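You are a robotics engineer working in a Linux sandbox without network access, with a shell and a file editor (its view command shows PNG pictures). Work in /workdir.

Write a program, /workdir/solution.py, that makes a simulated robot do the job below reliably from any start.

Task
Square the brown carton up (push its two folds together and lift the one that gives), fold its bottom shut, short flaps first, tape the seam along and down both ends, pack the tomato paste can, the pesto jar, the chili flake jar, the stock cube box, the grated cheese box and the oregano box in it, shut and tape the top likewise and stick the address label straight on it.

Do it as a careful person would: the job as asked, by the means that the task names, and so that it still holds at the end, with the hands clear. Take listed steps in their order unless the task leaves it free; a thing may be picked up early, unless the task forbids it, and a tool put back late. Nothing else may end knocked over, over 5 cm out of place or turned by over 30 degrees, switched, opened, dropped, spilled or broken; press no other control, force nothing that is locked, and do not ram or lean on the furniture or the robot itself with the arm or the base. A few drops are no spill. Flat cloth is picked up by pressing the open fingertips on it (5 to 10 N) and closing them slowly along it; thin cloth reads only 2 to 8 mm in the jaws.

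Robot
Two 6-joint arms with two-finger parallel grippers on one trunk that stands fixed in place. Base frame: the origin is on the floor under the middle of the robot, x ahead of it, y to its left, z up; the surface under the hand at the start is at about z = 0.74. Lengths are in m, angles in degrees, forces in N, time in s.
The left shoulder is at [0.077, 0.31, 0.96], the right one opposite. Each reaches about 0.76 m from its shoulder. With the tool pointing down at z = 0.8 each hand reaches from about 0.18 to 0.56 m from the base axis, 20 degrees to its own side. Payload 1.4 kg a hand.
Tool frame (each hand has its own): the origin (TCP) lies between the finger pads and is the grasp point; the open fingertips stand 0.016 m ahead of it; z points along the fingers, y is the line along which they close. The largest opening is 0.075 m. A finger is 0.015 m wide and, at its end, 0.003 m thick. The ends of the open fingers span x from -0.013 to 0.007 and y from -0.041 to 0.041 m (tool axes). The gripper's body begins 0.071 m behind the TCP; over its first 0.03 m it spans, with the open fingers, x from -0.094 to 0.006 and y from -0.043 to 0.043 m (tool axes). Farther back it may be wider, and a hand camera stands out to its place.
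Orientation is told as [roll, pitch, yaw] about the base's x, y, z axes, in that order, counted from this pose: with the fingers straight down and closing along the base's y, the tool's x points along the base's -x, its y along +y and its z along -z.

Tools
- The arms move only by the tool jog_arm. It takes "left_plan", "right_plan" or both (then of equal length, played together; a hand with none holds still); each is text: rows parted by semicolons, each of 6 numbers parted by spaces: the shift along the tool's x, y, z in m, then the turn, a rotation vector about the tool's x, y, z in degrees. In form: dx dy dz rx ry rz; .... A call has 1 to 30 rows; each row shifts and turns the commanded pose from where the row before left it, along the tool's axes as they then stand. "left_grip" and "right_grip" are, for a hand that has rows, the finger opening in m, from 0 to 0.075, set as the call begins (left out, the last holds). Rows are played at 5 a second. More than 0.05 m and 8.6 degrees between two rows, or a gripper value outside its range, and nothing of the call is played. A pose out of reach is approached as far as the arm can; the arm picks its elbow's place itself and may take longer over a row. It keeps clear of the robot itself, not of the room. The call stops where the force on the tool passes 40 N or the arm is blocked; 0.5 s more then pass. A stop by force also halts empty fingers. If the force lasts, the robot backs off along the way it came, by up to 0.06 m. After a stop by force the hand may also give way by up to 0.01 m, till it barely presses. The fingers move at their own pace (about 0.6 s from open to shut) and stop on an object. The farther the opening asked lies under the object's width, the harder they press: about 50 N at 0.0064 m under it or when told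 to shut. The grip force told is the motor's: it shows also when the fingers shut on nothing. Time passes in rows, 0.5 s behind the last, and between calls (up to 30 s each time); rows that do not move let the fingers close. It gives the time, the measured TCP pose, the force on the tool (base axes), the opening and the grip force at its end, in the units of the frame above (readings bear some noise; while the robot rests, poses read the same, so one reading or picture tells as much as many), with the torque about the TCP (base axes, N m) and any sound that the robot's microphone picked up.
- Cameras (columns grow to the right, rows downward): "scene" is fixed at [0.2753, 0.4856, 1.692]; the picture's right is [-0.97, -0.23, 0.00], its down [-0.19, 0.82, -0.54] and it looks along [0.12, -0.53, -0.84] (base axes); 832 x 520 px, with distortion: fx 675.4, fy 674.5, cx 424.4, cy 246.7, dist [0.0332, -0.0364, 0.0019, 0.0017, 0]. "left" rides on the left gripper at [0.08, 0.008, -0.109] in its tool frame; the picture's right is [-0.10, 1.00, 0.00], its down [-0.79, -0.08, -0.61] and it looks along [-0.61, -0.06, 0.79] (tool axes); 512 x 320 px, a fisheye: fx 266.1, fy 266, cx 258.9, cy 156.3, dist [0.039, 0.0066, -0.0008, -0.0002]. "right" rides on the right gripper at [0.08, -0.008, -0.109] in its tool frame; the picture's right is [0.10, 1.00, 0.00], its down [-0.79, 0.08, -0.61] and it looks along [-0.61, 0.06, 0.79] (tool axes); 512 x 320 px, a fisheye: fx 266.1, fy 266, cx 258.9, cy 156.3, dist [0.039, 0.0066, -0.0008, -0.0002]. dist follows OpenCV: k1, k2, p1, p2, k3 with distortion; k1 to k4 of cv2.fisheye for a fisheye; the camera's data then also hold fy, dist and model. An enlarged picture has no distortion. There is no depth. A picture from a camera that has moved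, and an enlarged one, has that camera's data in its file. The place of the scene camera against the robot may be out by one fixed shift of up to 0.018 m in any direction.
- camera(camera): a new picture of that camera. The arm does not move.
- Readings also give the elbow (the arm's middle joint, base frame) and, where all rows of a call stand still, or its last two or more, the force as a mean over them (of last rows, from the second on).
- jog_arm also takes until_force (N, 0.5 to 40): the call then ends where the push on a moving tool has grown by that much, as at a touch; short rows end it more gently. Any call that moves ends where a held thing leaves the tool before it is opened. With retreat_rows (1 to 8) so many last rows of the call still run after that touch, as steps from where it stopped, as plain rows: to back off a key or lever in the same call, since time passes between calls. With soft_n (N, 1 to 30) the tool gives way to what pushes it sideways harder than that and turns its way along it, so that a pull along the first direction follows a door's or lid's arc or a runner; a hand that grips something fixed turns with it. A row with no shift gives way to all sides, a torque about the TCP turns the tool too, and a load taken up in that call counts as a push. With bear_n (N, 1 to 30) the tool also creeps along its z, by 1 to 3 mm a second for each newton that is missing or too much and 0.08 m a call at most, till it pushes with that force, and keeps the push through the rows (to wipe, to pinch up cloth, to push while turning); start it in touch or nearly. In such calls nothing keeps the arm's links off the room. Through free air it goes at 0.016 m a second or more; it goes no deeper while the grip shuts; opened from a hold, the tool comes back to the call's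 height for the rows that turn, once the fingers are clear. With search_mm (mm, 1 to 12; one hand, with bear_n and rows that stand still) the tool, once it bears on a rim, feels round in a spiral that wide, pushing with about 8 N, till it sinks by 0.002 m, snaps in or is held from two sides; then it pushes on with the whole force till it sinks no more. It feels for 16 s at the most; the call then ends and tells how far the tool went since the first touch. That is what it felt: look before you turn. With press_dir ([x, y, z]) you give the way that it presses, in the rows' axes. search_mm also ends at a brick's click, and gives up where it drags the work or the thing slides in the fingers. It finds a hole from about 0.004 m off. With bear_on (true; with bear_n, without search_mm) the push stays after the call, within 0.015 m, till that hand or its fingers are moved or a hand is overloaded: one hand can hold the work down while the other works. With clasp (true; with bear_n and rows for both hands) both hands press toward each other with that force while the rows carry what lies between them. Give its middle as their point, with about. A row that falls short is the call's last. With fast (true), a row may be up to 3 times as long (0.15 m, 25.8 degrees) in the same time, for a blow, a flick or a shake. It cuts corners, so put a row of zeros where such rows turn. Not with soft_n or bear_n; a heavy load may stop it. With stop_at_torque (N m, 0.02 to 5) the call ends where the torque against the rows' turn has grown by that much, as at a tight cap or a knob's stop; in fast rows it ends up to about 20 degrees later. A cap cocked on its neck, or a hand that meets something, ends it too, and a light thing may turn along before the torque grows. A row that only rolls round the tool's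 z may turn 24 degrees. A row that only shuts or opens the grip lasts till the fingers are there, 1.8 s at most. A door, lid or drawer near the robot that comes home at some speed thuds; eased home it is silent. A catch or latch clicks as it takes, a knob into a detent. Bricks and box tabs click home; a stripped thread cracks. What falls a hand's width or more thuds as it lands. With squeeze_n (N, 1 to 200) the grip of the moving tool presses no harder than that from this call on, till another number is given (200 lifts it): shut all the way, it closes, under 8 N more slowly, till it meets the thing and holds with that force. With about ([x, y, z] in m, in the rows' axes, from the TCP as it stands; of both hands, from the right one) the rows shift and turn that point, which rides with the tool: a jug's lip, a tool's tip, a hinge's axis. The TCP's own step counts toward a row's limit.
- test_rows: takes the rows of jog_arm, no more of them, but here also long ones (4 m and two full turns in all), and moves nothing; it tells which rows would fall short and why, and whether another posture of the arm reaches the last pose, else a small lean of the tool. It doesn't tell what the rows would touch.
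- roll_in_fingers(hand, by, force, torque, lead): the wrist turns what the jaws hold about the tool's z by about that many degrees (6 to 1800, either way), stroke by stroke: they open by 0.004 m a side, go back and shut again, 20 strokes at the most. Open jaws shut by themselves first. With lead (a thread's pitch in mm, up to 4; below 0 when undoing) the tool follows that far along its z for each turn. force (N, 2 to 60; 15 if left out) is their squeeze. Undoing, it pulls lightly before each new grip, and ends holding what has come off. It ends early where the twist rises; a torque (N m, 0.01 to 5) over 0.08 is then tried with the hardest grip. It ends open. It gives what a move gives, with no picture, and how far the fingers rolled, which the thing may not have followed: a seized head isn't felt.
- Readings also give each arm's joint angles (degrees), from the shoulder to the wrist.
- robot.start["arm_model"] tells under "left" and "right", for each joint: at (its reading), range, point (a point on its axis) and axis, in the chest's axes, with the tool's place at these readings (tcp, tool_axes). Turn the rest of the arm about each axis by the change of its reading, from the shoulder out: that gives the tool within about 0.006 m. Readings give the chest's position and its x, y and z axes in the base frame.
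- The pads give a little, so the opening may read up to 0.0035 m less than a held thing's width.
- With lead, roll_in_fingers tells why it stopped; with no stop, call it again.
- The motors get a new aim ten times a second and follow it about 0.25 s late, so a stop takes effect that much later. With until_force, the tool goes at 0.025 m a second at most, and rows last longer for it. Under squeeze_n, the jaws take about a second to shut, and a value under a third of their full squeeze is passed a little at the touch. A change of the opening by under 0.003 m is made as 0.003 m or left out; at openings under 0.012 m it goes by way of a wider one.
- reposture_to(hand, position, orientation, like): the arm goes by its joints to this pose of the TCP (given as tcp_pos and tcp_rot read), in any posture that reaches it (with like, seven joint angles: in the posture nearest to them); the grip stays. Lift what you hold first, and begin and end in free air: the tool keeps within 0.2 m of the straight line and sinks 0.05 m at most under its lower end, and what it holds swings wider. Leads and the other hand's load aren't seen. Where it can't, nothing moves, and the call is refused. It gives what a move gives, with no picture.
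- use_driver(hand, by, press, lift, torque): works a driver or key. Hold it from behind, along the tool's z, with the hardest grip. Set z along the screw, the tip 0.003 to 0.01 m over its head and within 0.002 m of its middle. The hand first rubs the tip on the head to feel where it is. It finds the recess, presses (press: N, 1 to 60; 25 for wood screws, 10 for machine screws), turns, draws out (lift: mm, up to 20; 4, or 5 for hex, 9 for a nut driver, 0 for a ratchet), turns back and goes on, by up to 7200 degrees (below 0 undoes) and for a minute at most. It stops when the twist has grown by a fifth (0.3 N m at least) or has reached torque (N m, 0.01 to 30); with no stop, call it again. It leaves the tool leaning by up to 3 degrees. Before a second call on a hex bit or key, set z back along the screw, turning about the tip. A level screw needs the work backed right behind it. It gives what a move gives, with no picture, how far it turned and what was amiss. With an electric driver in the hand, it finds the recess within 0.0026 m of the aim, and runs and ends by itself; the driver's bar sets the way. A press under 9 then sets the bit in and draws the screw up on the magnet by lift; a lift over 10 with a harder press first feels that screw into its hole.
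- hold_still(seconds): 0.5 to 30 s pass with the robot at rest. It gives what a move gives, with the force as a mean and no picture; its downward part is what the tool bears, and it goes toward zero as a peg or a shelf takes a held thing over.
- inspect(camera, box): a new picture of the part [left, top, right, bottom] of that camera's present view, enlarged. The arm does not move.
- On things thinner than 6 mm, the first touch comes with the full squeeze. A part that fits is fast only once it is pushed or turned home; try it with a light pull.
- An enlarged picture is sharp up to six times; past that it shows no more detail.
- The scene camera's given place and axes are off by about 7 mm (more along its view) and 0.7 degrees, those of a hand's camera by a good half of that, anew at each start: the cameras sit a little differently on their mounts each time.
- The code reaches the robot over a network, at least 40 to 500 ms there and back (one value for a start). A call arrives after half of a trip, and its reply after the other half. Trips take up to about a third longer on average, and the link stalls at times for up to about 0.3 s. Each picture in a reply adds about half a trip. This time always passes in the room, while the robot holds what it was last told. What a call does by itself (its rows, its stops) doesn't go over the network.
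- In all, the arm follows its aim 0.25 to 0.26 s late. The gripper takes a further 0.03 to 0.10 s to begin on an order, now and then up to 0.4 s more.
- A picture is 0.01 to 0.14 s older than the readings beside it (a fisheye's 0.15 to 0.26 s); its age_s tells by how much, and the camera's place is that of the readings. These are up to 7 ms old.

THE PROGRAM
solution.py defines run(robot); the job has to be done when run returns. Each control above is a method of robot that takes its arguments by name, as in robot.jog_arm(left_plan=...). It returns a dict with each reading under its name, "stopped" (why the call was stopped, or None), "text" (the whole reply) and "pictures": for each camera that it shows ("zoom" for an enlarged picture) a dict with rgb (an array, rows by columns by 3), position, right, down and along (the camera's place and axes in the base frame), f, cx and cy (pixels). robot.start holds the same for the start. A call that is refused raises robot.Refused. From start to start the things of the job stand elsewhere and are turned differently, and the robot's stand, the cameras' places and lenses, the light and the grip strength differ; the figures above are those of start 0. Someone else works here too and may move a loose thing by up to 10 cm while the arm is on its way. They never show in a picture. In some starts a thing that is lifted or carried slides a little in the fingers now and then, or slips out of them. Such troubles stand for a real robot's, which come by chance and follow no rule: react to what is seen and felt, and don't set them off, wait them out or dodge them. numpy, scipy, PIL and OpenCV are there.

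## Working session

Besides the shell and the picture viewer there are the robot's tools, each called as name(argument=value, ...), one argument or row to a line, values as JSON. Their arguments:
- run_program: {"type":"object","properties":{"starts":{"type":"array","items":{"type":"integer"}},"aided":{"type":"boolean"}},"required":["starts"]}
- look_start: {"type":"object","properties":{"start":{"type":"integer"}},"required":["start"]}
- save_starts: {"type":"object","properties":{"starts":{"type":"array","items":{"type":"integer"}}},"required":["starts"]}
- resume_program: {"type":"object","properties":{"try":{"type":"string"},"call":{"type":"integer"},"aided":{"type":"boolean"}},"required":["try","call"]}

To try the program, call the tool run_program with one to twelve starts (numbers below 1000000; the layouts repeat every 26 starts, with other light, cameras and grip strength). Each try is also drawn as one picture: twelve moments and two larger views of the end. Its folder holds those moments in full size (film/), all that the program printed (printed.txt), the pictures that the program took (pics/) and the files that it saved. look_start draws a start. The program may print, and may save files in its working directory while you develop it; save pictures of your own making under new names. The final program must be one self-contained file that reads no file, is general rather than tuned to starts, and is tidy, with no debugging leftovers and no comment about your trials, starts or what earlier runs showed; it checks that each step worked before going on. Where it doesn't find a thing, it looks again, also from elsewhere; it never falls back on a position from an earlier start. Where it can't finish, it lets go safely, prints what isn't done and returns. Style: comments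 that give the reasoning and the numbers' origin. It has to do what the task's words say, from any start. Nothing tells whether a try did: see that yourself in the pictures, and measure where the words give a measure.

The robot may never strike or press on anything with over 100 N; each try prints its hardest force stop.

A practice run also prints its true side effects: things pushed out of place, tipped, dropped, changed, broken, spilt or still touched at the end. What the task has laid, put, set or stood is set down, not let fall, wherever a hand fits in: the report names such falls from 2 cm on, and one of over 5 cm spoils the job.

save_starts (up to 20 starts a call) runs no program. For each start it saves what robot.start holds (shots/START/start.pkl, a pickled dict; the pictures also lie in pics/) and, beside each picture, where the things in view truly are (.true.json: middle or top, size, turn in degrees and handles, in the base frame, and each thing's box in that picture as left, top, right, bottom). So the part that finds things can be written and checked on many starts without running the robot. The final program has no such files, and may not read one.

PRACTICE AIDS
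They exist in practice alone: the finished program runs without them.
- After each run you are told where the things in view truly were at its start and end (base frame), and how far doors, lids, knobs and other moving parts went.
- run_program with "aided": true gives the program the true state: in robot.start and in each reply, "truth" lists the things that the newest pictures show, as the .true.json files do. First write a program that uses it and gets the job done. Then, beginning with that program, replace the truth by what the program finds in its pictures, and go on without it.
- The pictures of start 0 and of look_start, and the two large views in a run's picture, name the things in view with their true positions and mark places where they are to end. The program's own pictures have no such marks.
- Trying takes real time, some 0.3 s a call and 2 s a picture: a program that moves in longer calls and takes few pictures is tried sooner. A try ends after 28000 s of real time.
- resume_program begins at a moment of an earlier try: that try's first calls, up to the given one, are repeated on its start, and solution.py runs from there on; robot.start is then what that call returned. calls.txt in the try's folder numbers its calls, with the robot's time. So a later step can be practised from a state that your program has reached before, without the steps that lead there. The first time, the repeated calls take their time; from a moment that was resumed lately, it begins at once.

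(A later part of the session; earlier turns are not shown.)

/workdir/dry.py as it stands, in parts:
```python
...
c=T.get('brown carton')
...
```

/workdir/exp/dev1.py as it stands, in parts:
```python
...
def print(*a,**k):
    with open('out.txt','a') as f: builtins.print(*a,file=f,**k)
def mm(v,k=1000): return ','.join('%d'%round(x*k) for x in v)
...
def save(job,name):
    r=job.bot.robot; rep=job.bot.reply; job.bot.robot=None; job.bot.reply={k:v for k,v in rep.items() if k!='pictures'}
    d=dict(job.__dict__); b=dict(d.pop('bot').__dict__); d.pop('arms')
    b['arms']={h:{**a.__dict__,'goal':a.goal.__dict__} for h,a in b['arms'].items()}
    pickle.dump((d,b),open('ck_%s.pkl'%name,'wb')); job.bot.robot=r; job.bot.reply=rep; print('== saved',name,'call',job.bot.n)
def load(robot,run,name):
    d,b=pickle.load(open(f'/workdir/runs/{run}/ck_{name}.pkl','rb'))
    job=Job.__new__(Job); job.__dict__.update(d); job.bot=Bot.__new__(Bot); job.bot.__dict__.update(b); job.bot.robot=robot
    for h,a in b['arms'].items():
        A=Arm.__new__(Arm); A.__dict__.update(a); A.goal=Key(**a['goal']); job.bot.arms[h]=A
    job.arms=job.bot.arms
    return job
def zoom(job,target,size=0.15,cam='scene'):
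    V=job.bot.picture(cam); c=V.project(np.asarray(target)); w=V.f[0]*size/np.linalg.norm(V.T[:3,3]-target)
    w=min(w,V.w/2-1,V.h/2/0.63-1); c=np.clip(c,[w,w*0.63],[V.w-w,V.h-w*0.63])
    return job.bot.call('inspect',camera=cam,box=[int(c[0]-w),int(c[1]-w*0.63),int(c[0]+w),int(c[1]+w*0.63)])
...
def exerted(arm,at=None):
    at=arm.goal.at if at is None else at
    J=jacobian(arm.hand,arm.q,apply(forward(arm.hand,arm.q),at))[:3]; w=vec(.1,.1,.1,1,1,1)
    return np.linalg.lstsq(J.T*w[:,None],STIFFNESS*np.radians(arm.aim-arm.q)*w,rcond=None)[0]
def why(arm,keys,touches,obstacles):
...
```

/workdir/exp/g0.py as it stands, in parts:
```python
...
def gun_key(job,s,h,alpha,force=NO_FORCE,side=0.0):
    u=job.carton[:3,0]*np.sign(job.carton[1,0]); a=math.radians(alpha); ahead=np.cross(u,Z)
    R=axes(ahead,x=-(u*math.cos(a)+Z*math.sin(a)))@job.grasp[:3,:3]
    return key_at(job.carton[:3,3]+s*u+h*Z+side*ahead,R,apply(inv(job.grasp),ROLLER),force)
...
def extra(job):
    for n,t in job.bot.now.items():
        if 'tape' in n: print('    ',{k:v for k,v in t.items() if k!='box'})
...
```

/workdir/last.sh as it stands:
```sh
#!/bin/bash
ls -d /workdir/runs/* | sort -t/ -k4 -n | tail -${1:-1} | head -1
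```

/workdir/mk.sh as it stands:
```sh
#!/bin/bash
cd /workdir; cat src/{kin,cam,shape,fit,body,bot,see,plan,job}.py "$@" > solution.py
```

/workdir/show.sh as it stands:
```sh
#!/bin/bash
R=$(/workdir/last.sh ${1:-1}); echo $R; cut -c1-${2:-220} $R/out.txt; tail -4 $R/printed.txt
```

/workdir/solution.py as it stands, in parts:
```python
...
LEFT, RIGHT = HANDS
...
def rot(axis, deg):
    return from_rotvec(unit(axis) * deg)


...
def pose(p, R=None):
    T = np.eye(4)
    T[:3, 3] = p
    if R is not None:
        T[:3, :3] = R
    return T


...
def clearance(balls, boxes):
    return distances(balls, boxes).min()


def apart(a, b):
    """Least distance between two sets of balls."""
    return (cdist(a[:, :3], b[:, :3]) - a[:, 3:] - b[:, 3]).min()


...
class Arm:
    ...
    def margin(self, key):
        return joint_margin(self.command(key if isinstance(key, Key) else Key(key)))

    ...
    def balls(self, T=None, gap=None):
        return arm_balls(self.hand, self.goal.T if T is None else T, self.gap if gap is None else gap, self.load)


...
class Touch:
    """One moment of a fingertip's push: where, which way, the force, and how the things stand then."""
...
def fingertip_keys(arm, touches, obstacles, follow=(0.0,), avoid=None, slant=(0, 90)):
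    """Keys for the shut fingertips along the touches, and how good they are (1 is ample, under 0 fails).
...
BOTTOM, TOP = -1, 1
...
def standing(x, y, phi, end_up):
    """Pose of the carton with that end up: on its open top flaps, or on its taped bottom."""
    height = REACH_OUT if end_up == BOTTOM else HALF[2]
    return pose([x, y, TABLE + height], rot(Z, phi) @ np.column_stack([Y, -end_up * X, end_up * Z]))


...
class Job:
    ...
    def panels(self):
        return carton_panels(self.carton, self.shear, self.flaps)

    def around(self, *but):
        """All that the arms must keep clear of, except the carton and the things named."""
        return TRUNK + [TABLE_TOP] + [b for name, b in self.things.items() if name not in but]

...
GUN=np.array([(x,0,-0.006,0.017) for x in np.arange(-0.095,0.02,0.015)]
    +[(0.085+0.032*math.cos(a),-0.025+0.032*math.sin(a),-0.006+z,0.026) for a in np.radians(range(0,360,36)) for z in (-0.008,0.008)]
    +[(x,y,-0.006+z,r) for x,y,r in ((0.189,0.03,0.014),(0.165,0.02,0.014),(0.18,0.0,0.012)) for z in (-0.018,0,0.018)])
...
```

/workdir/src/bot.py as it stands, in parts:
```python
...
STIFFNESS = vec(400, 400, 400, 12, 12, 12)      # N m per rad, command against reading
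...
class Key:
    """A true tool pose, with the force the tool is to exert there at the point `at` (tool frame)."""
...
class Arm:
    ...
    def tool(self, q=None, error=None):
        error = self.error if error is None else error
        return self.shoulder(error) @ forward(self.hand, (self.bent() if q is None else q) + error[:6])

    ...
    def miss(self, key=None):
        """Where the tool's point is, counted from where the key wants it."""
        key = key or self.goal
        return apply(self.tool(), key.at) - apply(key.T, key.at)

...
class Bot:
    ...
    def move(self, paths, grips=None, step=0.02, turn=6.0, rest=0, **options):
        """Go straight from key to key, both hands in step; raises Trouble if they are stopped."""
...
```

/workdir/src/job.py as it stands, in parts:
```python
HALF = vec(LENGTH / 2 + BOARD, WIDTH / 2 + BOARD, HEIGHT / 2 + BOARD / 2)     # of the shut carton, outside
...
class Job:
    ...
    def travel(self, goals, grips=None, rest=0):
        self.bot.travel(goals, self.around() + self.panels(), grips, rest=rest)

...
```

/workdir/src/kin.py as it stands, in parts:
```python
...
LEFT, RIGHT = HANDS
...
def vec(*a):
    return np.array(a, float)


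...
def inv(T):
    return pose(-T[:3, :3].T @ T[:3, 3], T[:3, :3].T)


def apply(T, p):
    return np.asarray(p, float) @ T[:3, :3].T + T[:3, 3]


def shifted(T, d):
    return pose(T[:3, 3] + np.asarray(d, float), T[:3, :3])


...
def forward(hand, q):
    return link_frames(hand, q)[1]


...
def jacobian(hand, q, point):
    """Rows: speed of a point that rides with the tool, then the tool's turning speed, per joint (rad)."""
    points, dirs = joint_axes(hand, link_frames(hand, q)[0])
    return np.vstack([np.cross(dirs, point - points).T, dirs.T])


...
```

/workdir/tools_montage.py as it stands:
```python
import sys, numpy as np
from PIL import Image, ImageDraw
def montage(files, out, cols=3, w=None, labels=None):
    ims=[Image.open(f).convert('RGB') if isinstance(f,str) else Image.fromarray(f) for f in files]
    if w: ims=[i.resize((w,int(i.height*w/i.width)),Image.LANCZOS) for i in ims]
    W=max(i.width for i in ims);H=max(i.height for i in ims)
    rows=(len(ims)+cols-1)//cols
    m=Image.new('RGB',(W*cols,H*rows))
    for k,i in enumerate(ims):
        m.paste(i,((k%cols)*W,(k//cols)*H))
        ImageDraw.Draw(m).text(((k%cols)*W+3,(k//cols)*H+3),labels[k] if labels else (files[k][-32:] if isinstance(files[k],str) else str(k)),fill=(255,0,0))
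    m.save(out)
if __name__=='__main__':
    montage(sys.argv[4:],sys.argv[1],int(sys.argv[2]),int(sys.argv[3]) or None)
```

resume_program(
  try="runs/059_start7",
  call=146,
  aided=true,
)

```text
start 7: the program ran to its end; ended at 306 s after 21 calls; force stops 0; side effects: parcel gun is still touched; picture: runs/060_start7/film.png
truly, at the start (base frame, m): brown carton middle [0.451, -0.115, 0.742], turned -85.0 degrees; tomato paste can middle [0.545, 0.136, 0.78], turned 83.0 degrees; brown carton inside top [0.407, -0.119, 0.828], turned -85.0 degrees; pesto jar middle [0.447, 0.14, 0.782], turned 88.0 degrees; chili flake jar middle [0.349, 0.143, 0.784], turned 93.0 degrees; stock cube box middle [0.548, 0.236, 0.764], turned 87.0 degrees; grated cheese box middle [0.45, 0.24, 0.778], turned 92.0 degrees; oregano box middle [0.352, 0.243, 0.774], turned 86.0 degrees; address label middle [0.608, -0.493, 0.815], turned -89.0 degrees; brown carton front bottom flap middle [0.357, -0.123, 0.742], turned to 0.0 degrees (shut 90.0, open 0.0); brown carton left bottom flap middle [0.358, -0.088, 0.749], turned to 0.0 degrees (shut 90.0, open 0.0); brown carton back bottom flap middle [0.373, -0.293, 0.752], turned to 0.0 degrees (shut 90.0, open 0.0); brown carton left wall middle [0.448, -0.08, 0.749], turned to 2.0 degrees (shut 90.0, open 0.0); brown carton back wall middle [0.467, -0.284, 0.752], turned to 178.0 degrees (shut 90.0, open 0.0); brown carton left top flap middle [0.537, -0.072, 0.749], turned to 0.0 degrees (shut 90.0, open 0.0); brown carton front top flap middle [0.544, -0.106, 0.742], turned to 0.0 degrees (shut 90.0, open 0.0)
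truly, at the end (base frame, m): brown carton middle [0.357, -0.141, 0.876], turned -61.0 degrees; tomato paste can middle [0.545, 0.137, 0.78], turned 83.0 degrees; brown carton inside top [0.433, -0.099, 0.921], turned -61.0 degrees; pesto jar middle [0.446, 0.142, 0.782], turned 88.0 degrees; chili flake jar middle [0.349, 0.143, 0.784], turned 93.0 degrees; stock cube box middle [0.548, 0.236, 0.764], turned 87.0 degrees; grated cheese box middle [0.45, 0.24, 0.778], turned 92.0 degrees; address label middle [0.608, -0.493, 0.815], turned -89.0 degrees; red tape gun middle [0.547, -0.316, 1.127], turned -67.0 degrees; brown carton right bottom flap middle [0.474, -0.17, 0.923], turned to 90.0 degrees (shut 90.0, open 0.0); brown carton right wall middle [0.493, -0.208, 0.876], turned to 87.7 degrees (shut 90.0, open 0.0); brown carton back bottom flap middle [0.474, -0.083, 0.927], turned to 90.2 degrees (shut 90.0, open 0.0); brown carton front bottom flap middle [0.395, -0.12, 0.927], turned to 90.3 degrees (shut 90.0, open 0.0); brown carton back wall middle [0.512, -0.063, 0.876], turned to 92.3 degrees (shut 90.0, open 0.0); brown carton left bottom flap middle [0.395, -0.034, 0.923], turned to 90.1 degrees (shut 90.0, open 0.0); goods board middle [0.448, 0.19, 0.744], turned 88.0 degrees
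truly, parts that move: brown carton front bottom flap turns from 90 (shut) to 0 (open) degrees: 0 at the start, 0 to 90.3 on the way, 90.3 at the end; brown carton left bottom flap turns from 90 (shut) to 0 (open) degrees: 0 at the start, 0 to 90.1 on the way, 90.1 at the end; brown carton back bottom flap turns from 90 (shut) to 0 (open) degrees: 0 at the start, 0 to 90.3 on the way, 90.2 at the end; brown carton left wall turns from 90 (shut) to 0 (open) degrees: 2 at the start, 2 to 87.7 on the way, 87.7 at the end; brown carton back wall turns from 90 (shut) to 0 (open) degrees: 178 at the start, 92.3 to 178 on the way, 92.3 at the end; brown carton left top flap turns from 90 (shut) to 0 (open) degrees: 0 at the start, 0 to 0 on the way, -0 at the end; brown carton front top flap turns from 90 (shut) to 0 (open) degrees: 0 at the start, 0 to 0 on the way, 0 at the end; brown carton right bottom flap turns from 90 (shut) to 0 (open) degrees: 90.2 at the start, 90 to 90.2 on the way, 90 at the end
```

```bash
cd /workdir; ./show.sh; python3 tools_montage.py tmp/m.png 2 700 $(ls $(./last.sh)/pics/*zoom.png | tail -2)
```

```text
/workdir/runs/060_start7
   ! 147 heard rip
147 t286 C353,-138,876 y-61 t90 bbf=90.2 fbf=90.3 lbf=90.1 | l d=1,1,1 | r d=-8,19,-20  sh88 ff 7.6 F=-4,1,3 at 135,2,47
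148 t286 C353,-139,876 y-61 t90 bbf=90.2 fbf=90.3 lbf=90.1 | l d=1,1,1 | r d=-9,19,-22  sh88 ff 5.8 F=-4,1,5 at 128,0,59
149 t287 C355,-141,876 y-61 t90 bbf=90.2 fbf=90.3 lbf=90.1 | l d=1,1,1 | r d=-8,9,-22  sh88 ff 5.0 F=-4,0,6 at 125,-4,60
150 t288 C355,-141,876 y-61 t90 bbf=90.2 fbf=90.3 lbf=90.1 | l d=1,1,1 | r d=-6,-1,-18  sh88 ff 4.2 F=-5,0,6 at 125,-4,61
151 t289 C355,-141,876 y-61 t90 bbf=90.2 fbf=90.3 lbf=90.1 | l d=1,1,1 | r d=-3,-10,-10  sh88 ff 3.9 F=-5,1,5 at 126,-3,59
   ! 152 heard rip
152 t290 C355,-141,876 y-61 t90 bbf=90.2 fbf=90.3 lbf=90.1 | l d=1,1,1 | r d=0,-14,0  sh88 ff 4.3 F=-4,1,3 at 130,0,47
153 t291 C357,-140,876 y-61 t90 bbf=90.2 fbf=90.3 lbf=90.1 | l d=1,1,1 | r d=6,-19,23  sh88 ff 4.3 F=-1,2,-4 at 129,4,45
154 t292 C357,-140,876 y-61 t90 bbf=90.2 fbf=90.3 lbf=90.1 | l d=1,1,1 | r d=1,-12,1  sh88 ff 4.3 F=-5,1,2 at 144,-1,-12
155 t293 C357,-140,876 y-61 t90 bbf=90.2 fbf=90.3 lbf=90.1 | l d=1,1,1 | r d=-5,-11,-12  sh88 ff 4.3 F=-3,1,5 at 143,-5,-21
     {'name': 'red tape gun', 'centre': [0.315, 0.108, 0.972], 'size': [0.307, 0.125, 0.058], 'yaw': -68.0, 'tilt': 87, 'foot_top_z': [0.834, 1.111], 'handles': [[0.281, 0.189, 1.01]]}
== saved down call 157
158 t295 C357,-141,876 y-61 t90 bbf=90.2 fbf=90.3 lbf=90.1 | l d=1,1,1 | r d=-5,-13,-11  sh88 ff 4.3 F=-2,1,5 at 129,-11,-16
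159 t296 C357,-141,876 y-61 t90 bbf=90.2 fbf=90.3 lbf=90.1 | l d=1,1,2 | r d=-4,-17,-12  sh88 ff 4.3 F=-2,1,5 at 131,-3,-8
160 t297 C357,-141,876 y-61 t90 bbf=90.2 fbf=90.3 lbf=90.1 | l d=1,1,2 | r d=-2,-17,-12  sh88 ff 4.3 F=-4,0,6 at 138,1,-6
161 t298 C357,-141,876 y-61 t90 bbf=90.2 fbf=90.3 lbf=90.1 rbf=90 | l d=1,1,2 | r d=-1,-19,-12  sh88 ff 4.3 F=-4,0,6 at 139,1,-5
162 t299 C357,-141,876 y-61 t90 bbf=90.2 fbf=90.3 lbf=90.1 rbf=90 | l d=1,1,2 | r d=1,2,2  sh88 ff 0.0 F=-1,0,5 at 154,2,-3
163 t300 C357,-141,876 y-61 t90 bbf=90.2 fbf=90.3 lbf=90.1 | l d=1,1,2 | r d=1,3,0  sh88 ff 0.0 F=-3,-1,6 at 168,1,-7
164 t301 C357,-141,876 y-61 t90 bbf=90.2 fbf=90.3 lbf=90.1 | l d=1,1,1 | r d=0,5,1  sh88 ff 0.0 F=-1,-1,5 at 189,0,-5
   ! 165 heard snap
     {'name': 'red tape gun', 'centre': [0.547, -0.316, 1.127], 'size': [0.307, 0.125, 0.058], 'yaw': -67.0, 'tilt': 88, 'foot_top_z': [0.96, 1.293], 'handles': [[0.526, -0.271, 1.208]]}
== saved cut call 167
```

View /workdir/tmp/m.png

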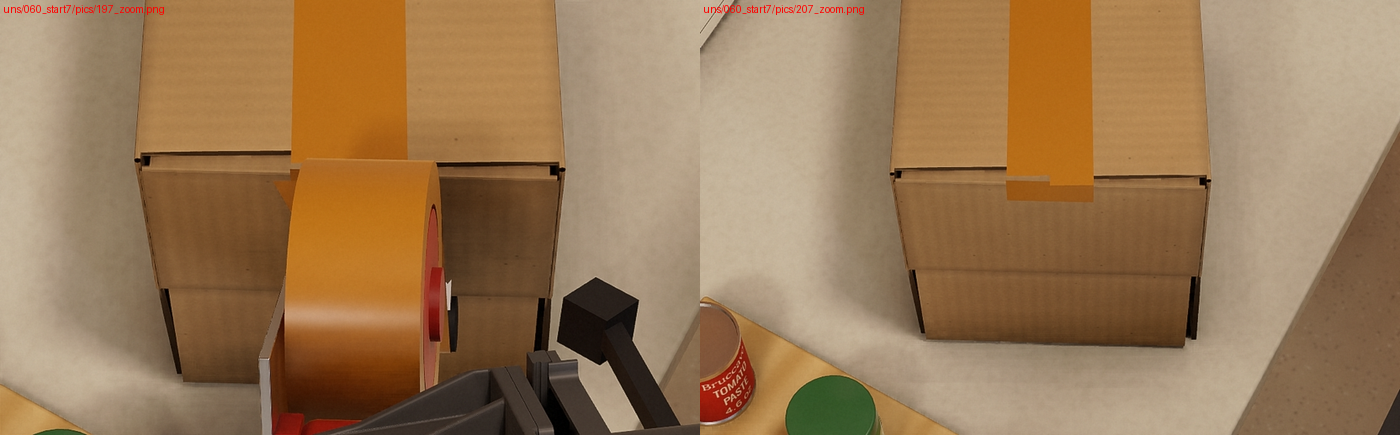

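```bash
cd /workdir
python3 - <<'E'
s=open('exp/dev1.py').read()
s=s.replace("    return np.linalg.lstsq(J.T*w[:,None],STIFFNESS*np.radians(arm.aim-arm.q)*w,rcond=None)[0]",
"""    tau=STIFFNESS*np.radians(arm.aim-arm.q)
    if arm.weight: tau=tau-arm.weight[0]*jacobian(arm.hand,arm.q,apply(forward(arm.hand,arm.q),arm.weight[1]))[2]
    return np.linalg.lstsq(J.T*w[:,None],tau*w,rcond=None)[0]""")
open('exp/dev1.py','w').write(s)
E
cat >> exp/g0.py <<'E'
def gunrep(job,tag=''):
    arm=job.arms[RIGHT]; u=job.carton[:3,0]*np.sign(job.carton[1,0]); ahead=np.cross(u,Z); F=exerted(arm); c=job.bot.now.get('brown carton')
    x=(arm.tool()@inv(job.grasp))[:3,0]
    print(job.bot.n,tag,'at',mm([(apply(arm.tool(),arm.goal.at)-job.carton[:3,3])@d for d in (u,ahead,Z)]),'F %.1f %.1f %.1f'%(F@u,F@ahead,F[2]),'a%.0f lean%.0f yaw%.0f'%(math.degrees(math.atan2(-x[2],-x@u)),*[math.degrees((arm.tool()@inv(job.grasp))[:3,2]@d) for d in (Z,u)]),c and mm(c['centre']),c and c['yaw'])
def roll(job,keys,normal,trim=None,gain=0.6):
    arm=job.arms[RIGHT]; trim=np.zeros(3) if trim is None else trim
    for k in keys:
        job.bot.move({RIGHT:[Key(shifted(k.T,trim),k.force,k.at)]},step=0.006); gunrep(job)
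        m=arm.miss(k); trim=trim-gain*(m-normal*(m@normal)); trim*=min(1,0.035/(np.linalg.norm(trim)+1e-9))
    return trim
E
cat > exp/f4.py <<'E'
def run(robot):
    job=load(robot,'059_start7','end'); bot=job.bot; arm=job.arms[RIGHT]
    u=job.carton[:3,0]*np.sign(job.carton[1,0]); ahead=np.cross(u,Z)
    W=HALF[0]+RR; H=0.053+RR; gunrep(job)
    zoom(job,vec(0.74,-0.05,0.85),0.16)
    roll(job,[gun_key(job,0.106,H,33,2*u-7*Z),gun_key(job,0.112,H,33,2*u-4*Z)],Z)
    roll(job,[gun_key(job,s,h,33,f) for s,h,f in ((0.115,H,2*u),(0.13,H+0.002,2*u),(W+0.005,H-0.003,2*u),(W+0.008,0.055,u-2*Z),(W+0.004,0.045,-2*Z))],0*Z)
    roll(job,[gun_key(job,W,h,33,-3*u-3*Z) for h in np.arange(0.042,-0.04,-0.008)],u)
    zoom(job,job.carton[:3,3]+0.1*u,0.15); extra(job); save(job,'down')
    roll(job,[gun_key(job,W,-0.04,a,-3*u-3*Z) for a in (38,43,48,53,58,63)],u)
    roll(job,[gun_key(job,W+0.02,-0.04,60),gun_key(job,W+0.04,-0.04,60)],0*Z)
    job.travel({RIGHT:gun_key(job,-0.25,0.1,70).T})
    zoom(job,job.carton[:3,3]+0.1*u,0.2); extra(job); save(job,'cut')
E
./mk.sh exp/dev1.py exp/g0.py exp/f4.py; python3 dry.py 7; tail -3 tmp/dry/out.txt
```

```text
dry ok, robot time 30, cpu 0
176  at 178,0,-40 F -0.5 0.9 -4.8 a60 lean-0 yaw0 353,-138,876 -61.0
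     {'name': 'red tape gun', 'centre': [0.336, 0.052, 1.069], 'size': [0.307, 0.125, 0.058], 'yaw': -56.0, 'tilt': 92, 'foot_top_z': [0.923, 1.216], 'handles': [[0.291, 0.121, 1.115]]}
== saved cut call 179
```

resume_program(
  try="runs/059_start7",
  call=146,
  aided=true,
)

```text
start 7: the program ran to its end; ended at 322 s after 33 calls; force stops 0; side effects: parcel gun is still touched; picture: runs/061_start7/film.png
truly, at the start (base frame, m): brown carton middle [0.451, -0.115, 0.742], turned -85.0 degrees; tomato paste can middle [0.545, 0.136, 0.78], turned 83.0 degrees; brown carton inside top [0.407, -0.119, 0.828], turned -85.0 degrees; pesto jar middle [0.447, 0.14, 0.782], turned 88.0 degrees; chili flake jar middle [0.349, 0.143, 0.784], turned 93.0 degrees; stock cube box middle [0.548, 0.236, 0.764], turned 87.0 degrees; grated cheese box middle [0.45, 0.24, 0.778], turned 92.0 degrees; oregano box middle [0.352, 0.243, 0.774], turned 86.0 degrees; address label middle [0.608, -0.493, 0.815], turned -89.0 degrees; brown carton front bottom flap middle [0.357, -0.123, 0.742], turned to 0.0 degrees (shut 90.0, open 0.0); brown carton left bottom flap middle [0.358, -0.088, 0.749], turned to 0.0 degrees (shut 90.0, open 0.0); brown carton back bottom flap middle [0.373, -0.293, 0.752], turned to 0.0 degrees (shut 90.0, open 0.0); brown carton left wall middle [0.448, -0.08, 0.749], turned to 2.0 degrees (shut 90.0, open 0.0); brown carton back wall middle [0.467, -0.284, 0.752], turned to 178.0 degrees (shut 90.0, open 0.0); brown carton left top flap middle [0.537, -0.072, 0.749], turned to 0.0 degrees (shut 90.0, open 0.0); brown carton front top flap middle [0.544, -0.106, 0.742], turned to 0.0 degrees (shut 90.0, open 0.0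)
truly, at the end (base frame, m): brown carton middle [0.371, -0.174, 0.876], turned -63.0 degrees; tomato paste can middle [0.545, 0.137, 0.78], turned 83.0 degrees; brown carton inside top [0.448, -0.135, 0.921], turned -63.0 degrees; pesto jar middle [0.446, 0.142, 0.782], turned 88.0 degrees; chili flake jar middle [0.349, 0.143, 0.784], turned 93.0 degrees; stock cube box middle [0.548, 0.236, 0.764], turned 87.0 degrees; grated cheese box middle [0.45, 0.24, 0.778], turned 92.0 degrees; oregano box middle [0.352, 0.243, 0.774], turned 86.0 degrees; address label middle [0.608, -0.493, 0.815], turned -89.0 degrees; red tape gun middle [0.548, -0.316, 1.126], turned -62.0 degrees; brown carton right bottom flap middle [0.486, -0.208, 0.923], turned to 90.1 degrees (shut 90.0, open 0.0); brown carton back bottom flap middle [0.49, -0.121, 0.927], turned to 90.0 degrees (shut 90.0, open 0.0); brown carton right wall middle [0.505, -0.247, 0.876], turned to 87.7 degrees (shut 90.0, open 0.0); brown carton front bottom flap middle [0.409, -0.155, 0.927], turned to 90.2 degrees (shut 90.0, open 0.0); brown carton back wall middle [0.529, -0.102, 0.876], turned to 92.3 degrees (shut 90.0, open 0.0); brown carton left bottom flap middle [0.413, -0.068, 0.923], turned to 90.1 degrees (shut 90.0, open 0.0)
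truly, parts that move: brown carton front bottom flap turns from 90 (shut) to 0 (open) degrees: 0 at the start, 0 to 90.3 on the way, 90.2 at the end; brown carton left bottom flap turns from 90 (shut) to 0 (open) degrees: 0 at the start, 0 to 90.1 on the way, 90.1 at the end; brown carton back bottom flap turns from 90 (shut) to 0 (open) degrees: 0 at the start, 0 to 90.2 on the way, 90 at the end; brown carton left wall turns from 90 (shut) to 0 (open) degrees: 2 at the start, 2 to 87.7 on the way, 87.7 at the end; brown carton back wall turns from 90 (shut) to 0 (open) degrees: 178 at the start, 92.3 to 178 on the way, 92.3 at the end; brown carton left top flap turns from 90 (shut) to 0 (open) degrees: 0 at the start, 0 to 0 on the way, -0 at the end; brown carton front top flap turns from 90 (shut) to 0 (open) degrees: 0 at the start, 0 to 0 on the way, 0 at the end; brown carton right bottom flap turns from 90 (shut) to 0 (open) degrees: 90.1 at the start, 90.1 to 90.1 on the way, 90.1 at the end
```

```bash
cd /workdir; ./show.sh; python3 tools_montage.py tmp/m.png 2 700 $(ls $(./last.sh)/pics/*zoom.png | tail -3)
```

```text
/workdir/runs/061_start7
146  at 101,2,67 F 3.5 -4.2 -9.6 a40 lean3 yaw4 353,-138,876 -61.0
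   ! 149 heard rip
149  at 113,6,67 F 2.0 -2.2 -5.9 a35 lean1 yaw1 353,-138,876 -61.0
150  at 118,4,66 F 1.6 -2.5 -2.8 a35 lean1 yaw2 353,-138,876 -61.0
151  at 125,8,67 F 1.3 -3.2 0.9 a35 lean1 yaw2 353,-138,876 -61.0
152  at 135,3,66 F 0.6 -2.1 0.6 a36 lean1 yaw2 353,-138,876 -61.0
153  at 145,2,61 F 0.9 -2.8 1.3 a36 lean1 yaw2 353,-138,876 -61.0
154  at 143,-4,50 F 0.9 -2.5 0.7 a35 lean-0 yaw1 353,-138,876 -61.0
155  at 135,-6,43 F -0.0 -0.7 0.2 a35 lean-1 yaw-0 353,-138,876 -61.0
156  at 130,-9,32 F -0.7 -0.8 0.3 a33 lean-2 yaw-2 354,-141,876 -61.0
157  at 128,-5,29 F -0.2 -1.0 0.7 a33 lean-2 yaw-3 355,-142,876 -61.0
158  at 128,-2,24 F -0.1 -1.0 0.7 a33 lean-2 yaw-3 355,-142,876 -61.0
159  at 128,-1,18 F -0.2 -0.8 0.5 a33 lean-2 yaw-3 355,-142,876 -61.0
160  at 128,-1,10 F -0.5 -0.3 0.2 a33 lean-2 yaw-3 355,-142,876 -61.0
161  at 128,0,3 F -0.1 -0.9 0.5 a33 lean-2 yaw-3 355,-142,876 -61.0
162  at 128,0,-6 F -0.0 -0.9 0.6 a33 lean-2 yaw-3 355,-142,876 -61.0
163  at 128,0,-14 F -0.0 -0.9 0.7 a33 lean-2 yaw-3 355,-142,876 -61.0
164  at 127,0,-22 F 0.1 -1.2 0.6 a33 lean-2 yaw-3 355,-142,876 -61.0
165  at 128,0,-31 F 0.3 -1.5 0.9 a33 lean-2 yaw-3 355,-142,876 -61.0
166  at 127,0,-38 F 0.2 -1.4 0.8 a33 lean-2 yaw-3 356,-143,876 -61.0
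     {'name': 'red tape gun', 'centre': [0.328, 0.098, 0.954], 'size': [0.307, 0.125, 0.058], 'yaw': -66.0, 'tilt': 87, 'foot_top_z': [0.816, 1.091], 'handles': [[0.292, 0.177, 0.99]]}
== saved down call 168
   ! 169 heard snap
169  at 126,-10,-49 F 0.8 -2.2 1.4 a37 lean-2 yaw-3 356,-144,876 -61.0
170  at 125,-4,-46 F 0.1 -1.8 0.7 a41 lean-2 yaw-3 356,-145,876 -61.0
171  at 123,-1,-41 F 0.5 -2.4 0.6 a46 lean-2 yaw-3 360,-151,876 -62.0
172  at 122,0,-39 F 0.7 -3.2 1.3 a50 lean-2 yaw-3 363,-158,876 -62.0
173  at 119,0,-42 F 1.5 -5.4 2.8 a55 lean-3 yaw-3 367,-167,876 -63.0
174  at 119,0,-40 F 0.7 -3.8 1.2 a60 lean-2 yaw-3 371,-174,876 -63.0
175  at 159,2,-40 F 0.3 -2.9 1.5 a61 lean0 yaw0 371,-174,876 -63.0
176  at 178,2,-38 F 0.4 -3.1 1.2 a61 lean1 yaw-0 371,-174,876 -63.0
     {'name': 'red tape gun', 'centre': [0.548, -0.316, 1.126], 'size': [0.307, 0.125, 0.058], 'yaw': -62.0, 'tilt': 90, 'foot_top_z': [0.961, 1.292], 'handles': [[0.525, -0.272, 1.208]]}
== saved cut call 179
```

View /workdir/tmp/m.png

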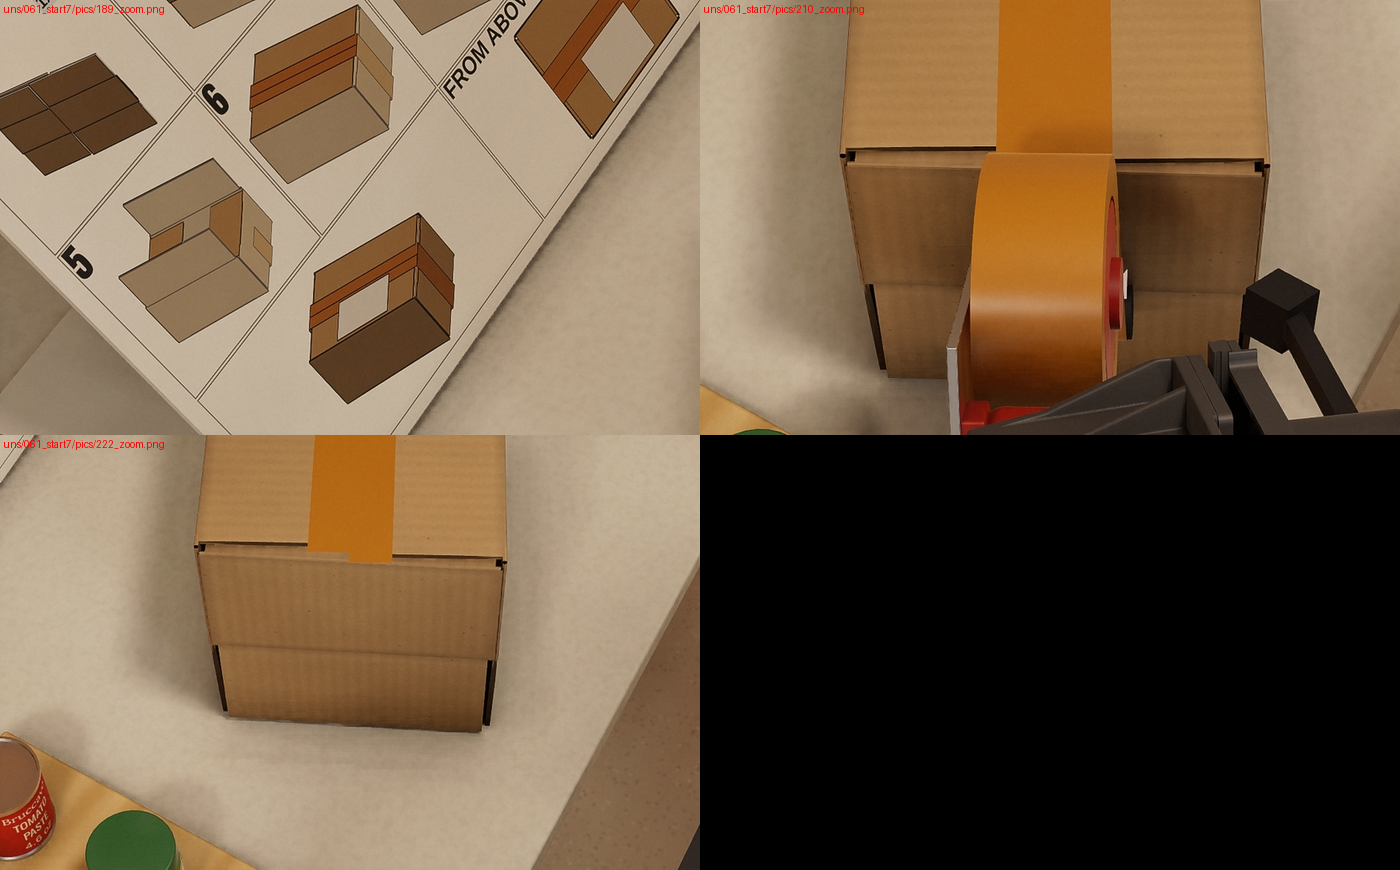

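```bash
cd /workdir; cat > tmp/t.py <<'E'
import os; os.chdir('/workdir/tmp/dry')
exec(open('/workdir/solution.py').read())
import builtins; print=builtins.print
job=load(None,'059_start7','end'); arm=job.arms[RIGHT]; L=job.arms[LEFT]
W=HALF[0]+RR; H=0.053+RR
for t in (0,14):
 D=job.grasp=pose([0,0,0],rot(Y,-t)); arm.load=np.column_stack([apply(inv(D),GUN[:,:3]),GUN[:,3]])
 for phi in (0,15,30):
  job.carton=standing(0.43,-0.1,phi,BOTTOM); u=job.carton[:3,0]*np.sign(job.carton[1,0]); ahead=np.cross(u,Z)
  for a in (15,30):
    ks=[gun_key(job,*p) for p in ((0.11,H,a),(W,H,a),(W,0,a),(W,0,42))]
    av=np.vstack([arm.balls(k.T) for k in ks])
    out='t%d phi%d a%d margin '%(t,phi,a)+','.join('%.0f'%arm.margin(k) for k in ks)+' clear %.3f'%clearance(av,job.around())
    for s,f in ((0,0),(-0.04,0),(0,0.04)):
        keys,m=fingertip_keys(L,[Touch(job.carton[:3,3]+0.053*Z+s*u+f*ahead,-Z,-12*Z,job.panels())],job.around(),avoid=av)
        out+=' | %.2f ap %.3f'%(m,apart(L.balls(keys[0].T,0),av))+str(keys[0].T[:3,2].round(1))
    print(out)
E
python3 tmp/t.py
```

```text
t0 phi0 a15 margin 19,6,9,23 clear 0.038 | 0.51 ap 0.030[ 0.5 -0.5 -0.7] | 0.26 ap 0.023[ 0.5 -0.5 -0.7] | 0.36 ap 0.026[ 0.3 -0.6 -0.8]
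t0 phi0 a30 margin 23,15,21,23 clear 0.054 | -0.10 ap 0.012[ 0.5 -0.5 -0.7] | -0.40 ap 0.003[ 0.5 -0.5 -0.7] | -0.30 ap 0.006[ 0.3 -0.6 -0.8]
t0 phi15 a15 margin 30,29,28,32 clear 0.021 | -0.79 ap -0.009[ 0.7 -0.4 -0.5] | -1.00 ap -0.027[ 0.7 -0.2 -0.7] | -1.00 ap -0.023[ 0.7 -0.2 -0.7]
t0 phi15 a30 margin 32,30,30,32 clear 0.037 | -0.99 ap -0.015[ 0.7 -0.4 -0.6] | -1.00 ap -0.035[ 0.7 -0.2 -0.7] | -1.00 ap -0.029[ 0.7 -0.2 -0.7]
t0 phi30 a15 margin 32,35,22,34 clear 0.004 | -0.11 ap 0.012[ 0.4 -0.6 -0.7] | -0.39 ap 0.003[ 0.6 -0.4 -0.7] | -0.15 ap 0.011[ 0.5 -0.6 -0.7]
t0 phi30 a30 margin 41,40,29,34 clear 0.017 | -0.24 ap 0.008[ 0.7 -0.4 -0.6] | -0.63 ap -0.004[ 0.3 -0.6 -0.7] | -0.50 ap -0.000[ 0.5 -0.4 -0.7]
t14 phi0 a15 margin 34,27,29,24 clear 0.052 | 0.76 ap 0.038[ 0.6 -0.4 -0.7] | 0.65 ap 0.035[ 0.5 -0.5 -0.7] | 0.63 ap 0.034[ 0.7 -0.2 -0.6]
t14 phi0 a30 margin 36,36,30,24 clear 0.057 | 0.15 ap 0.020[ 0.5 -0.5 -0.7] | -0.02 ap 0.014[ 0.5 -0.3 -0.8] | -0.06 ap 0.013[ 0.8 -0.1 -0.6]
t14 phi15 a15 margin 28,32,21,16 clear 0.009 | 0.05 ap 0.016[ 0.7 -0.4 -0.6] | -0.30 ap 0.006[ 0.7 -0.5 -0.5] | -0.16 ap 0.010[ 0.8 -0.3 -0.5]
t14 phi15 a30 margin 28,31,18,16 clear 0.044 | -0.35 ap 0.005[ 0.5 -0.5 -0.7] | -0.59 ap -0.003[ 0.6 -0.4 -0.7] | -0.46 ap 0.001[ 0.7 -0.3 -0.6]
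t14 phi30 a15 margin 19,21,8,9 clear 0.005 | 0.24 ap 0.022[ 0.8 -0.2 -0.5] | 0.04 ap 0.016[ 0.9 -0.3 -0.4] | 0.09 ap 0.018[ 0.9 -0.  -0.5]
t14 phi30 a30 margin 22,23,8,9 clear 0.028 | 0.14 ap 0.019[ 0.7 -0.3 -0.6] | -0.17 ap 0.010[ 0.5 -0.5 -0.7] | -0.19 ap 0.009[ 0.8 -0.1 -0.6]
```

```bash
cd /workdir; cat > tmp/t.py <<'E'
import os; os.chdir('/workdir/tmp/dry')
exec(open('/workdir/solution.py').read())
import builtins; print=builtins.print
job=load(None,'059_start7','end'); arm=job.arms[RIGHT]; L=job.arms[LEFT]
W=HALF[0]+RR; H=0.053+RR
for t in (0,14):
 D=job.grasp=pose([0,0,0],rot(Y,-t)); arm.load=np.column_stack([apply(inv(D),GUN[:,:3]),GUN[:,3]])
 for x,y,phi in ((0.43,-0.1,0),(0.43,-0.1,15),(0.43,-0.1,30),(0.38,-0.1,0),(0.43,-0.18,0),(0.43,-0.03,15),(0.48,-0.1,30)):
  job.carton=standing(x,y,phi,BOTTOM); u=job.carton[:3,0]*np.sign(job.carton[1,0]); ahead=np.cross(u,Z)
  for a in (15,):
    ks=[gun_key(job,*p) for p in ((0.11,H,a),(W,H,a),(W,0,a),(W,0,40))]
    av=np.vstack([arm.balls(k.T) for k in ks])
    out='t%d %g %g phi%d a%d margin '%(t,x,y,phi,a)+','.join('%.0f'%arm.margin(k) for k in ks)+' clear %.3f'%clearance(av,job.around())
    for s,f in ((0.03,0),(0.06,0.03),(0.09,0.06)):
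        keys,m=fingertip_keys(L,[Touch(job.carton[:3,3]+0.053*Z+s*u+f*ahead,-Z,-12*Z,job.panels())],job.around(),avoid=av)
        out+=' | %.2f ap %.3f'%(m,apart(L.balls(keys[0].T,0),av))+str(keys[0].T[:3,2].round(1))
    print(out)
E
python3 tmp/t.py
```

```text
t0 0.43 -0.1 phi0 a15 margin 19,6,9,23 clear 0.038 | 0.53 ap 0.031[ 0.5 -0.4 -0.8] | 0.21 ap 0.021[ 0.6 -0.2 -0.8] | -0.38 ap 0.004[ 0.8  0.2 -0.5]
t0 0.43 -0.1 phi15 a15 margin 30,29,28,32 clear 0.021 | -0.62 ap -0.004[ 0.6 -0.3 -0.7] | -0.66 ap -0.005[ 0.8 -0.3 -0.6] | -0.89 ap -0.012[ 0.8 -0.2 -0.6]
t0 0.43 -0.1 phi30 a15 margin 32,35,22,33 clear 0.004 | -0.15 ap 0.010[ 0.5 -0.4 -0.7] | -0.19 ap 0.009[-0.1 -1.  -0.2] | 0.38 ap 0.026[ 0.  -1.  -0.2]
t0 0.38 -0.1 phi0 a15 margin 17,14,16,18 clear 0.031 | 0.24 ap 0.022[ 0.5 -0.5 -0.8] | 0.01 ap 0.015[ 0.6 -0.2 -0.7] | -0.42 ap 0.003[ 0.8  0.1 -0.5]
t0 0.43 -0.18 phi0 a15 margin 25,24,23,27 clear 0.062 | -0.03 ap 0.014[ 0.5 -0.6 -0.7] | -0.23 ap 0.008[ 0.6 -0.3 -0.7] | -0.66 ap -0.005[ 0.8 -0.1 -0.6]
t0 0.43 -0.03 phi15 a15 margin 22,10,13,30 clear 0.015 | -0.25 ap 0.008[ 0.8 -0.1 -0.5] | -0.44 ap 0.002[ 0.8 -0.1 -0.6] | -0.75 ap -0.008[ 0.9  0.1 -0.5]
t0 0.48 -0.1 phi30 a15 margin 32,35,23,33 clear 0.022 | -0.36 ap 0.004[ 0.1 -0.7 -0.7] | -0.18 ap 0.010[-0.2 -1.  -0.1] | 0.36 ap 0.026[ 0.1 -0.9 -0.3]
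t14 0.43 -0.1 phi0 a15 margin 34,27,29,25 clear 0.052 | 0.60 ap 0.033[ 0.6 -0.2 -0.8] | 0.35 ap 0.026[ 0.7 -0.  -0.7] | -0.16 ap 0.010[ 0.8  0.1 -0.6]
t14 0.43 -0.1 phi15 a15 margin 28,32,21,16 clear 0.009 | 0.06 ap 0.017[ 0.9 -0.1 -0.5] | -0.41 ap 0.003[ 0.9  0.3 -0.3] | 0.03 ap 0.016[-0.1 -1.  -0.3]
t14 0.43 -0.1 phi30 a15 margin 19,21,8,9 clear 0.005 | 0.05 ap 0.017[ 0.9  0.1 -0.4] | 0.05 ap 0.016[-0.3 -1.  -0.1] | 0.43 ap 0.028[-0.1 -1.  -0.2]
t14 0.38 -0.1 phi0 a15 margin 31,31,31,20 clear 0.021 | 0.26 ap 0.023[ 0.7 -0.2 -0.7] | 0.05 ap 0.017[ 0.7 -0.1 -0.7] | -0.36 ap 0.004[ 0.9  0.1 -0.5]
t14 0.43 -0.18 phi0 a15 margin 28,32,21,15 clear 0.054 | 0.04 ap 0.016[ 0.6 -0.3 -0.7] | -0.24 ap 0.008[ 0.7 -0.2 -0.7] | -0.62 ap -0.004[ 0.8  0.  -0.5]
t14 0.43 -0.03 phi15 a15 margin 35,30,32,26 clear 0.010 | 0.05 ap 0.017[ 0.9 -0.  -0.5] | -0.36 ap 0.004[ 0.8 -0.1 -0.6] | -0.61 ap -0.003[ 0.6 -0.1 -0.8]
t14 0.48 -0.1 phi30 a15 margin 20,22,9,11 clear 0.007 | -0.04 ap 0.014[ 0.5 -0.2 -0.8] | 0.01 ap 0.015[-0.1 -1.  -0.2] | 0.44 ap 0.028[-0.1 -1.  -0.2]
```

```bash
cd /workdir; cat > tmp/t.py <<'E'
import os; os.chdir('/workdir/tmp/dry')
exec(open('/workdir/solution.py').read())
import builtins; print=builtins.print
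job=load(None,'059_start7','end'); arm=job.arms[RIGHT]; L=job.arms[LEFT]
W=HALF[0]+RR; H=0.053+RR
for t in (0,14):
 D=job.grasp=pose([0,0,0],rot(Y,-t)); arm.load=np.column_stack([apply(inv(D),GUN[:,:3]),GUN[:,3]])
 for x,y,phi in ((0.43,-0.1,0),(0.43,-0.1,10),(0.43,-0.1,20),(0.38,-0.1,0),(0.43,-0.16,0)):
  job.carton=standing(x,y,phi,BOTTOM); u=job.carton[:3,0]*np.sign(job.carton[1,0]); ahead=np.cross(u,Z)
  for a in (0,8):
    ks=[gun_key(job,*p) for p in ((W,0.045,a),(W,0,a))]
    av=np.vstack([arm.balls(k.T) for k in ks])
    out='t%d %g %g phi%d a%d margin '%(t,x,y,phi,a)+','.join('%.0f'%arm.margin(k) for k in ks)+' clear %.3f'%clearance(av,job.around())
    for s,f in ((0.0,0),(0.04,0.0)):
        keys,m=fingertip_keys(L,[Touch(job.carton[:3,3]+0.053*Z+s*u+f*ahead,-Z,-12*Z,job.panels())],job.around(),avoid=av)
        b=L.balls(keys[0].T,0); d=cdist(b[:,:3],av[:,:3])-b[:,3:]-av[:,3]; i,j=np.unravel_index(d.argmin(),d.shape)
        out+=' | %.2f ap %.3f %d-%d'%(m,d.min(),i,j%(len(av)//2))+str(keys[0].T[:3,2].round(1))
    print(out)
print(len(av)//2,len(GUN))
E
python3 tmp/t.py
```

```text
t0 0.43 -0.1 phi0 a0 margin 2,1 clear -0.026 | 2.00 ap 0.076 0-7[ 0.8 -0.1 -0.6] | 1.93 ap 0.073 189-3[ 0.7 -0.2 -0.7]
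t0 0.43 -0.1 phi0 a8 margin 4,5 clear 0.027 | 1.72 ap 0.067 0-6[ 0.6 -0.4 -0.7] | 1.65 ap 0.065 0-6[ 0.6 -0.2 -0.7]
t0 0.43 -0.1 phi10 a0 margin 25,25 clear -0.004 | 0.49 ap 0.030 0-8[ 0.8 -0.4 -0.5] | 0.63 ap 0.034 0-8[ 0.8 -0.3 -0.5]
t0 0.43 -0.1 phi10 a8 margin 25,25 clear 0.013 | 0.36 ap 0.026 0-8[ 0.8 -0.4 -0.5] | 0.51 ap 0.030 175-224[ 0.8 -0.3 -0.5]
t0 0.43 -0.1 phi20 a0 margin 25,25 clear -0.038 | -0.34 ap 0.005 0-8[ 0.4 -0.8 -0.5] | -0.01 ap 0.015 0-8[ 0.6 -0.6 -0.4]
t0 0.43 -0.1 phi20 a8 margin 31,30 clear -0.005 | -0.39 ap 0.003 0-8[ 0.3 -0.8 -0.5] | -0.07 ap 0.013 0-8[ 0.6 -0.6 -0.5]
t0 0.38 -0.1 phi0 a0 margin 9,8 clear 0.008 | 0.98 ap 0.044 6-3[ 0.3 -0.6 -0.8] | 1.05 ap 0.046 0-8[ 0.6 -0.5 -0.7]
t0 0.38 -0.1 phi0 a8 margin 12,12 clear 0.021 | 0.72 ap 0.037 0-8[ 0.6 -0.6 -0.6] | 0.79 ap 0.039 0-8[ 0.6 -0.5 -0.7]
t0 0.43 -0.16 phi0 a0 margin 22,22 clear 0.044 | 1.45 ap 0.058 175-224[ 0.5 -0.5 -0.7] | 1.36 ap 0.056 4-3[ 0.5 -0.4 -0.8]
t0 0.43 -0.16 phi0 a8 margin 22,22 clear 0.053 | 1.09 ap 0.048 175-224[ 0.4 -0.6 -0.6] | 0.98 ap 0.044 4-3[ 0.6 -0.2 -0.8]
t14 0.43 -0.1 phi0 a0 margin 22,21 clear 0.039 | 1.81 ap 0.069 0-8[ 0.5 -0.5 -0.7] | 1.80 ap 0.069 0-8[ 0.6 -0.2 -0.8]
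t14 0.43 -0.1 phi0 a8 margin 25,25 clear 0.046 | 1.52 ap 0.061 1-8[ 0.5 -0.5 -0.7] | 1.41 ap 0.057 1-8[ 0.6 -0.1 -0.8]
t14 0.43 -0.1 phi10 a0 margin 24,24 clear -0.004 | 0.96 ap 0.044 0-8[ 0.7 -0.5 -0.5] | 0.94 ap 0.043 175-224[ 0.7 -0.3 -0.6]
t14 0.43 -0.1 phi10 a8 margin 30,27 clear 0.007 | 0.95 ap 0.043 0-8[ 0.7 -0.5 -0.5] | 0.89 ap 0.042 0-8[ 0.7 -0.1 -0.7]
t14 0.43 -0.1 phi20 a0 margin 24,18 clear -0.037 | 0.85 ap 0.041 0-8[ 0.4 -0.7 -0.6] | 0.77 ap 0.038 0-8[ 0.8 -0.1 -0.6]
t14 0.43 -0.1 phi20 a8 margin 24,17 clear -0.015 | 0.90 ap 0.042 0-8[ 0.8 -0.4 -0.5] | 0.78 ap 0.038 175-224[ 0.7 -0.2 -0.7]
t14 0.38 -0.1 phi0 a0 margin 25,25 clear 0.001 | 0.88 ap 0.041 0-8[ 0.5 -0.7 -0.5] | 0.92 ap 0.043 6-3[ 0.6 -0.3 -0.7]
t14 0.38 -0.1 phi0 a8 margin 29,29 clear 0.010 | 0.76 ap 0.038 6-4[ 0.5 -0.7 -0.6] | 0.80 ap 0.039 175-224[ 0.6 -0.3 -0.7]
t14 0.43 -0.16 phi0 a0 margin 24,24 clear 0.042 | 1.27 ap 0.053 4-3[ 0.  -0.7 -0.8] | 1.23 ap 0.052 175-224[ 0.5 -0.4 -0.8]
t14 0.43 -0.16 phi0 a8 margin 30,26 clear 0.047 | 1.19 ap 0.051 175-224[ 0.5 -0.6 -0.7] | 1.02 ap 0.046 1-8[ 0.6 -0.2 -0.8]
227 37
```

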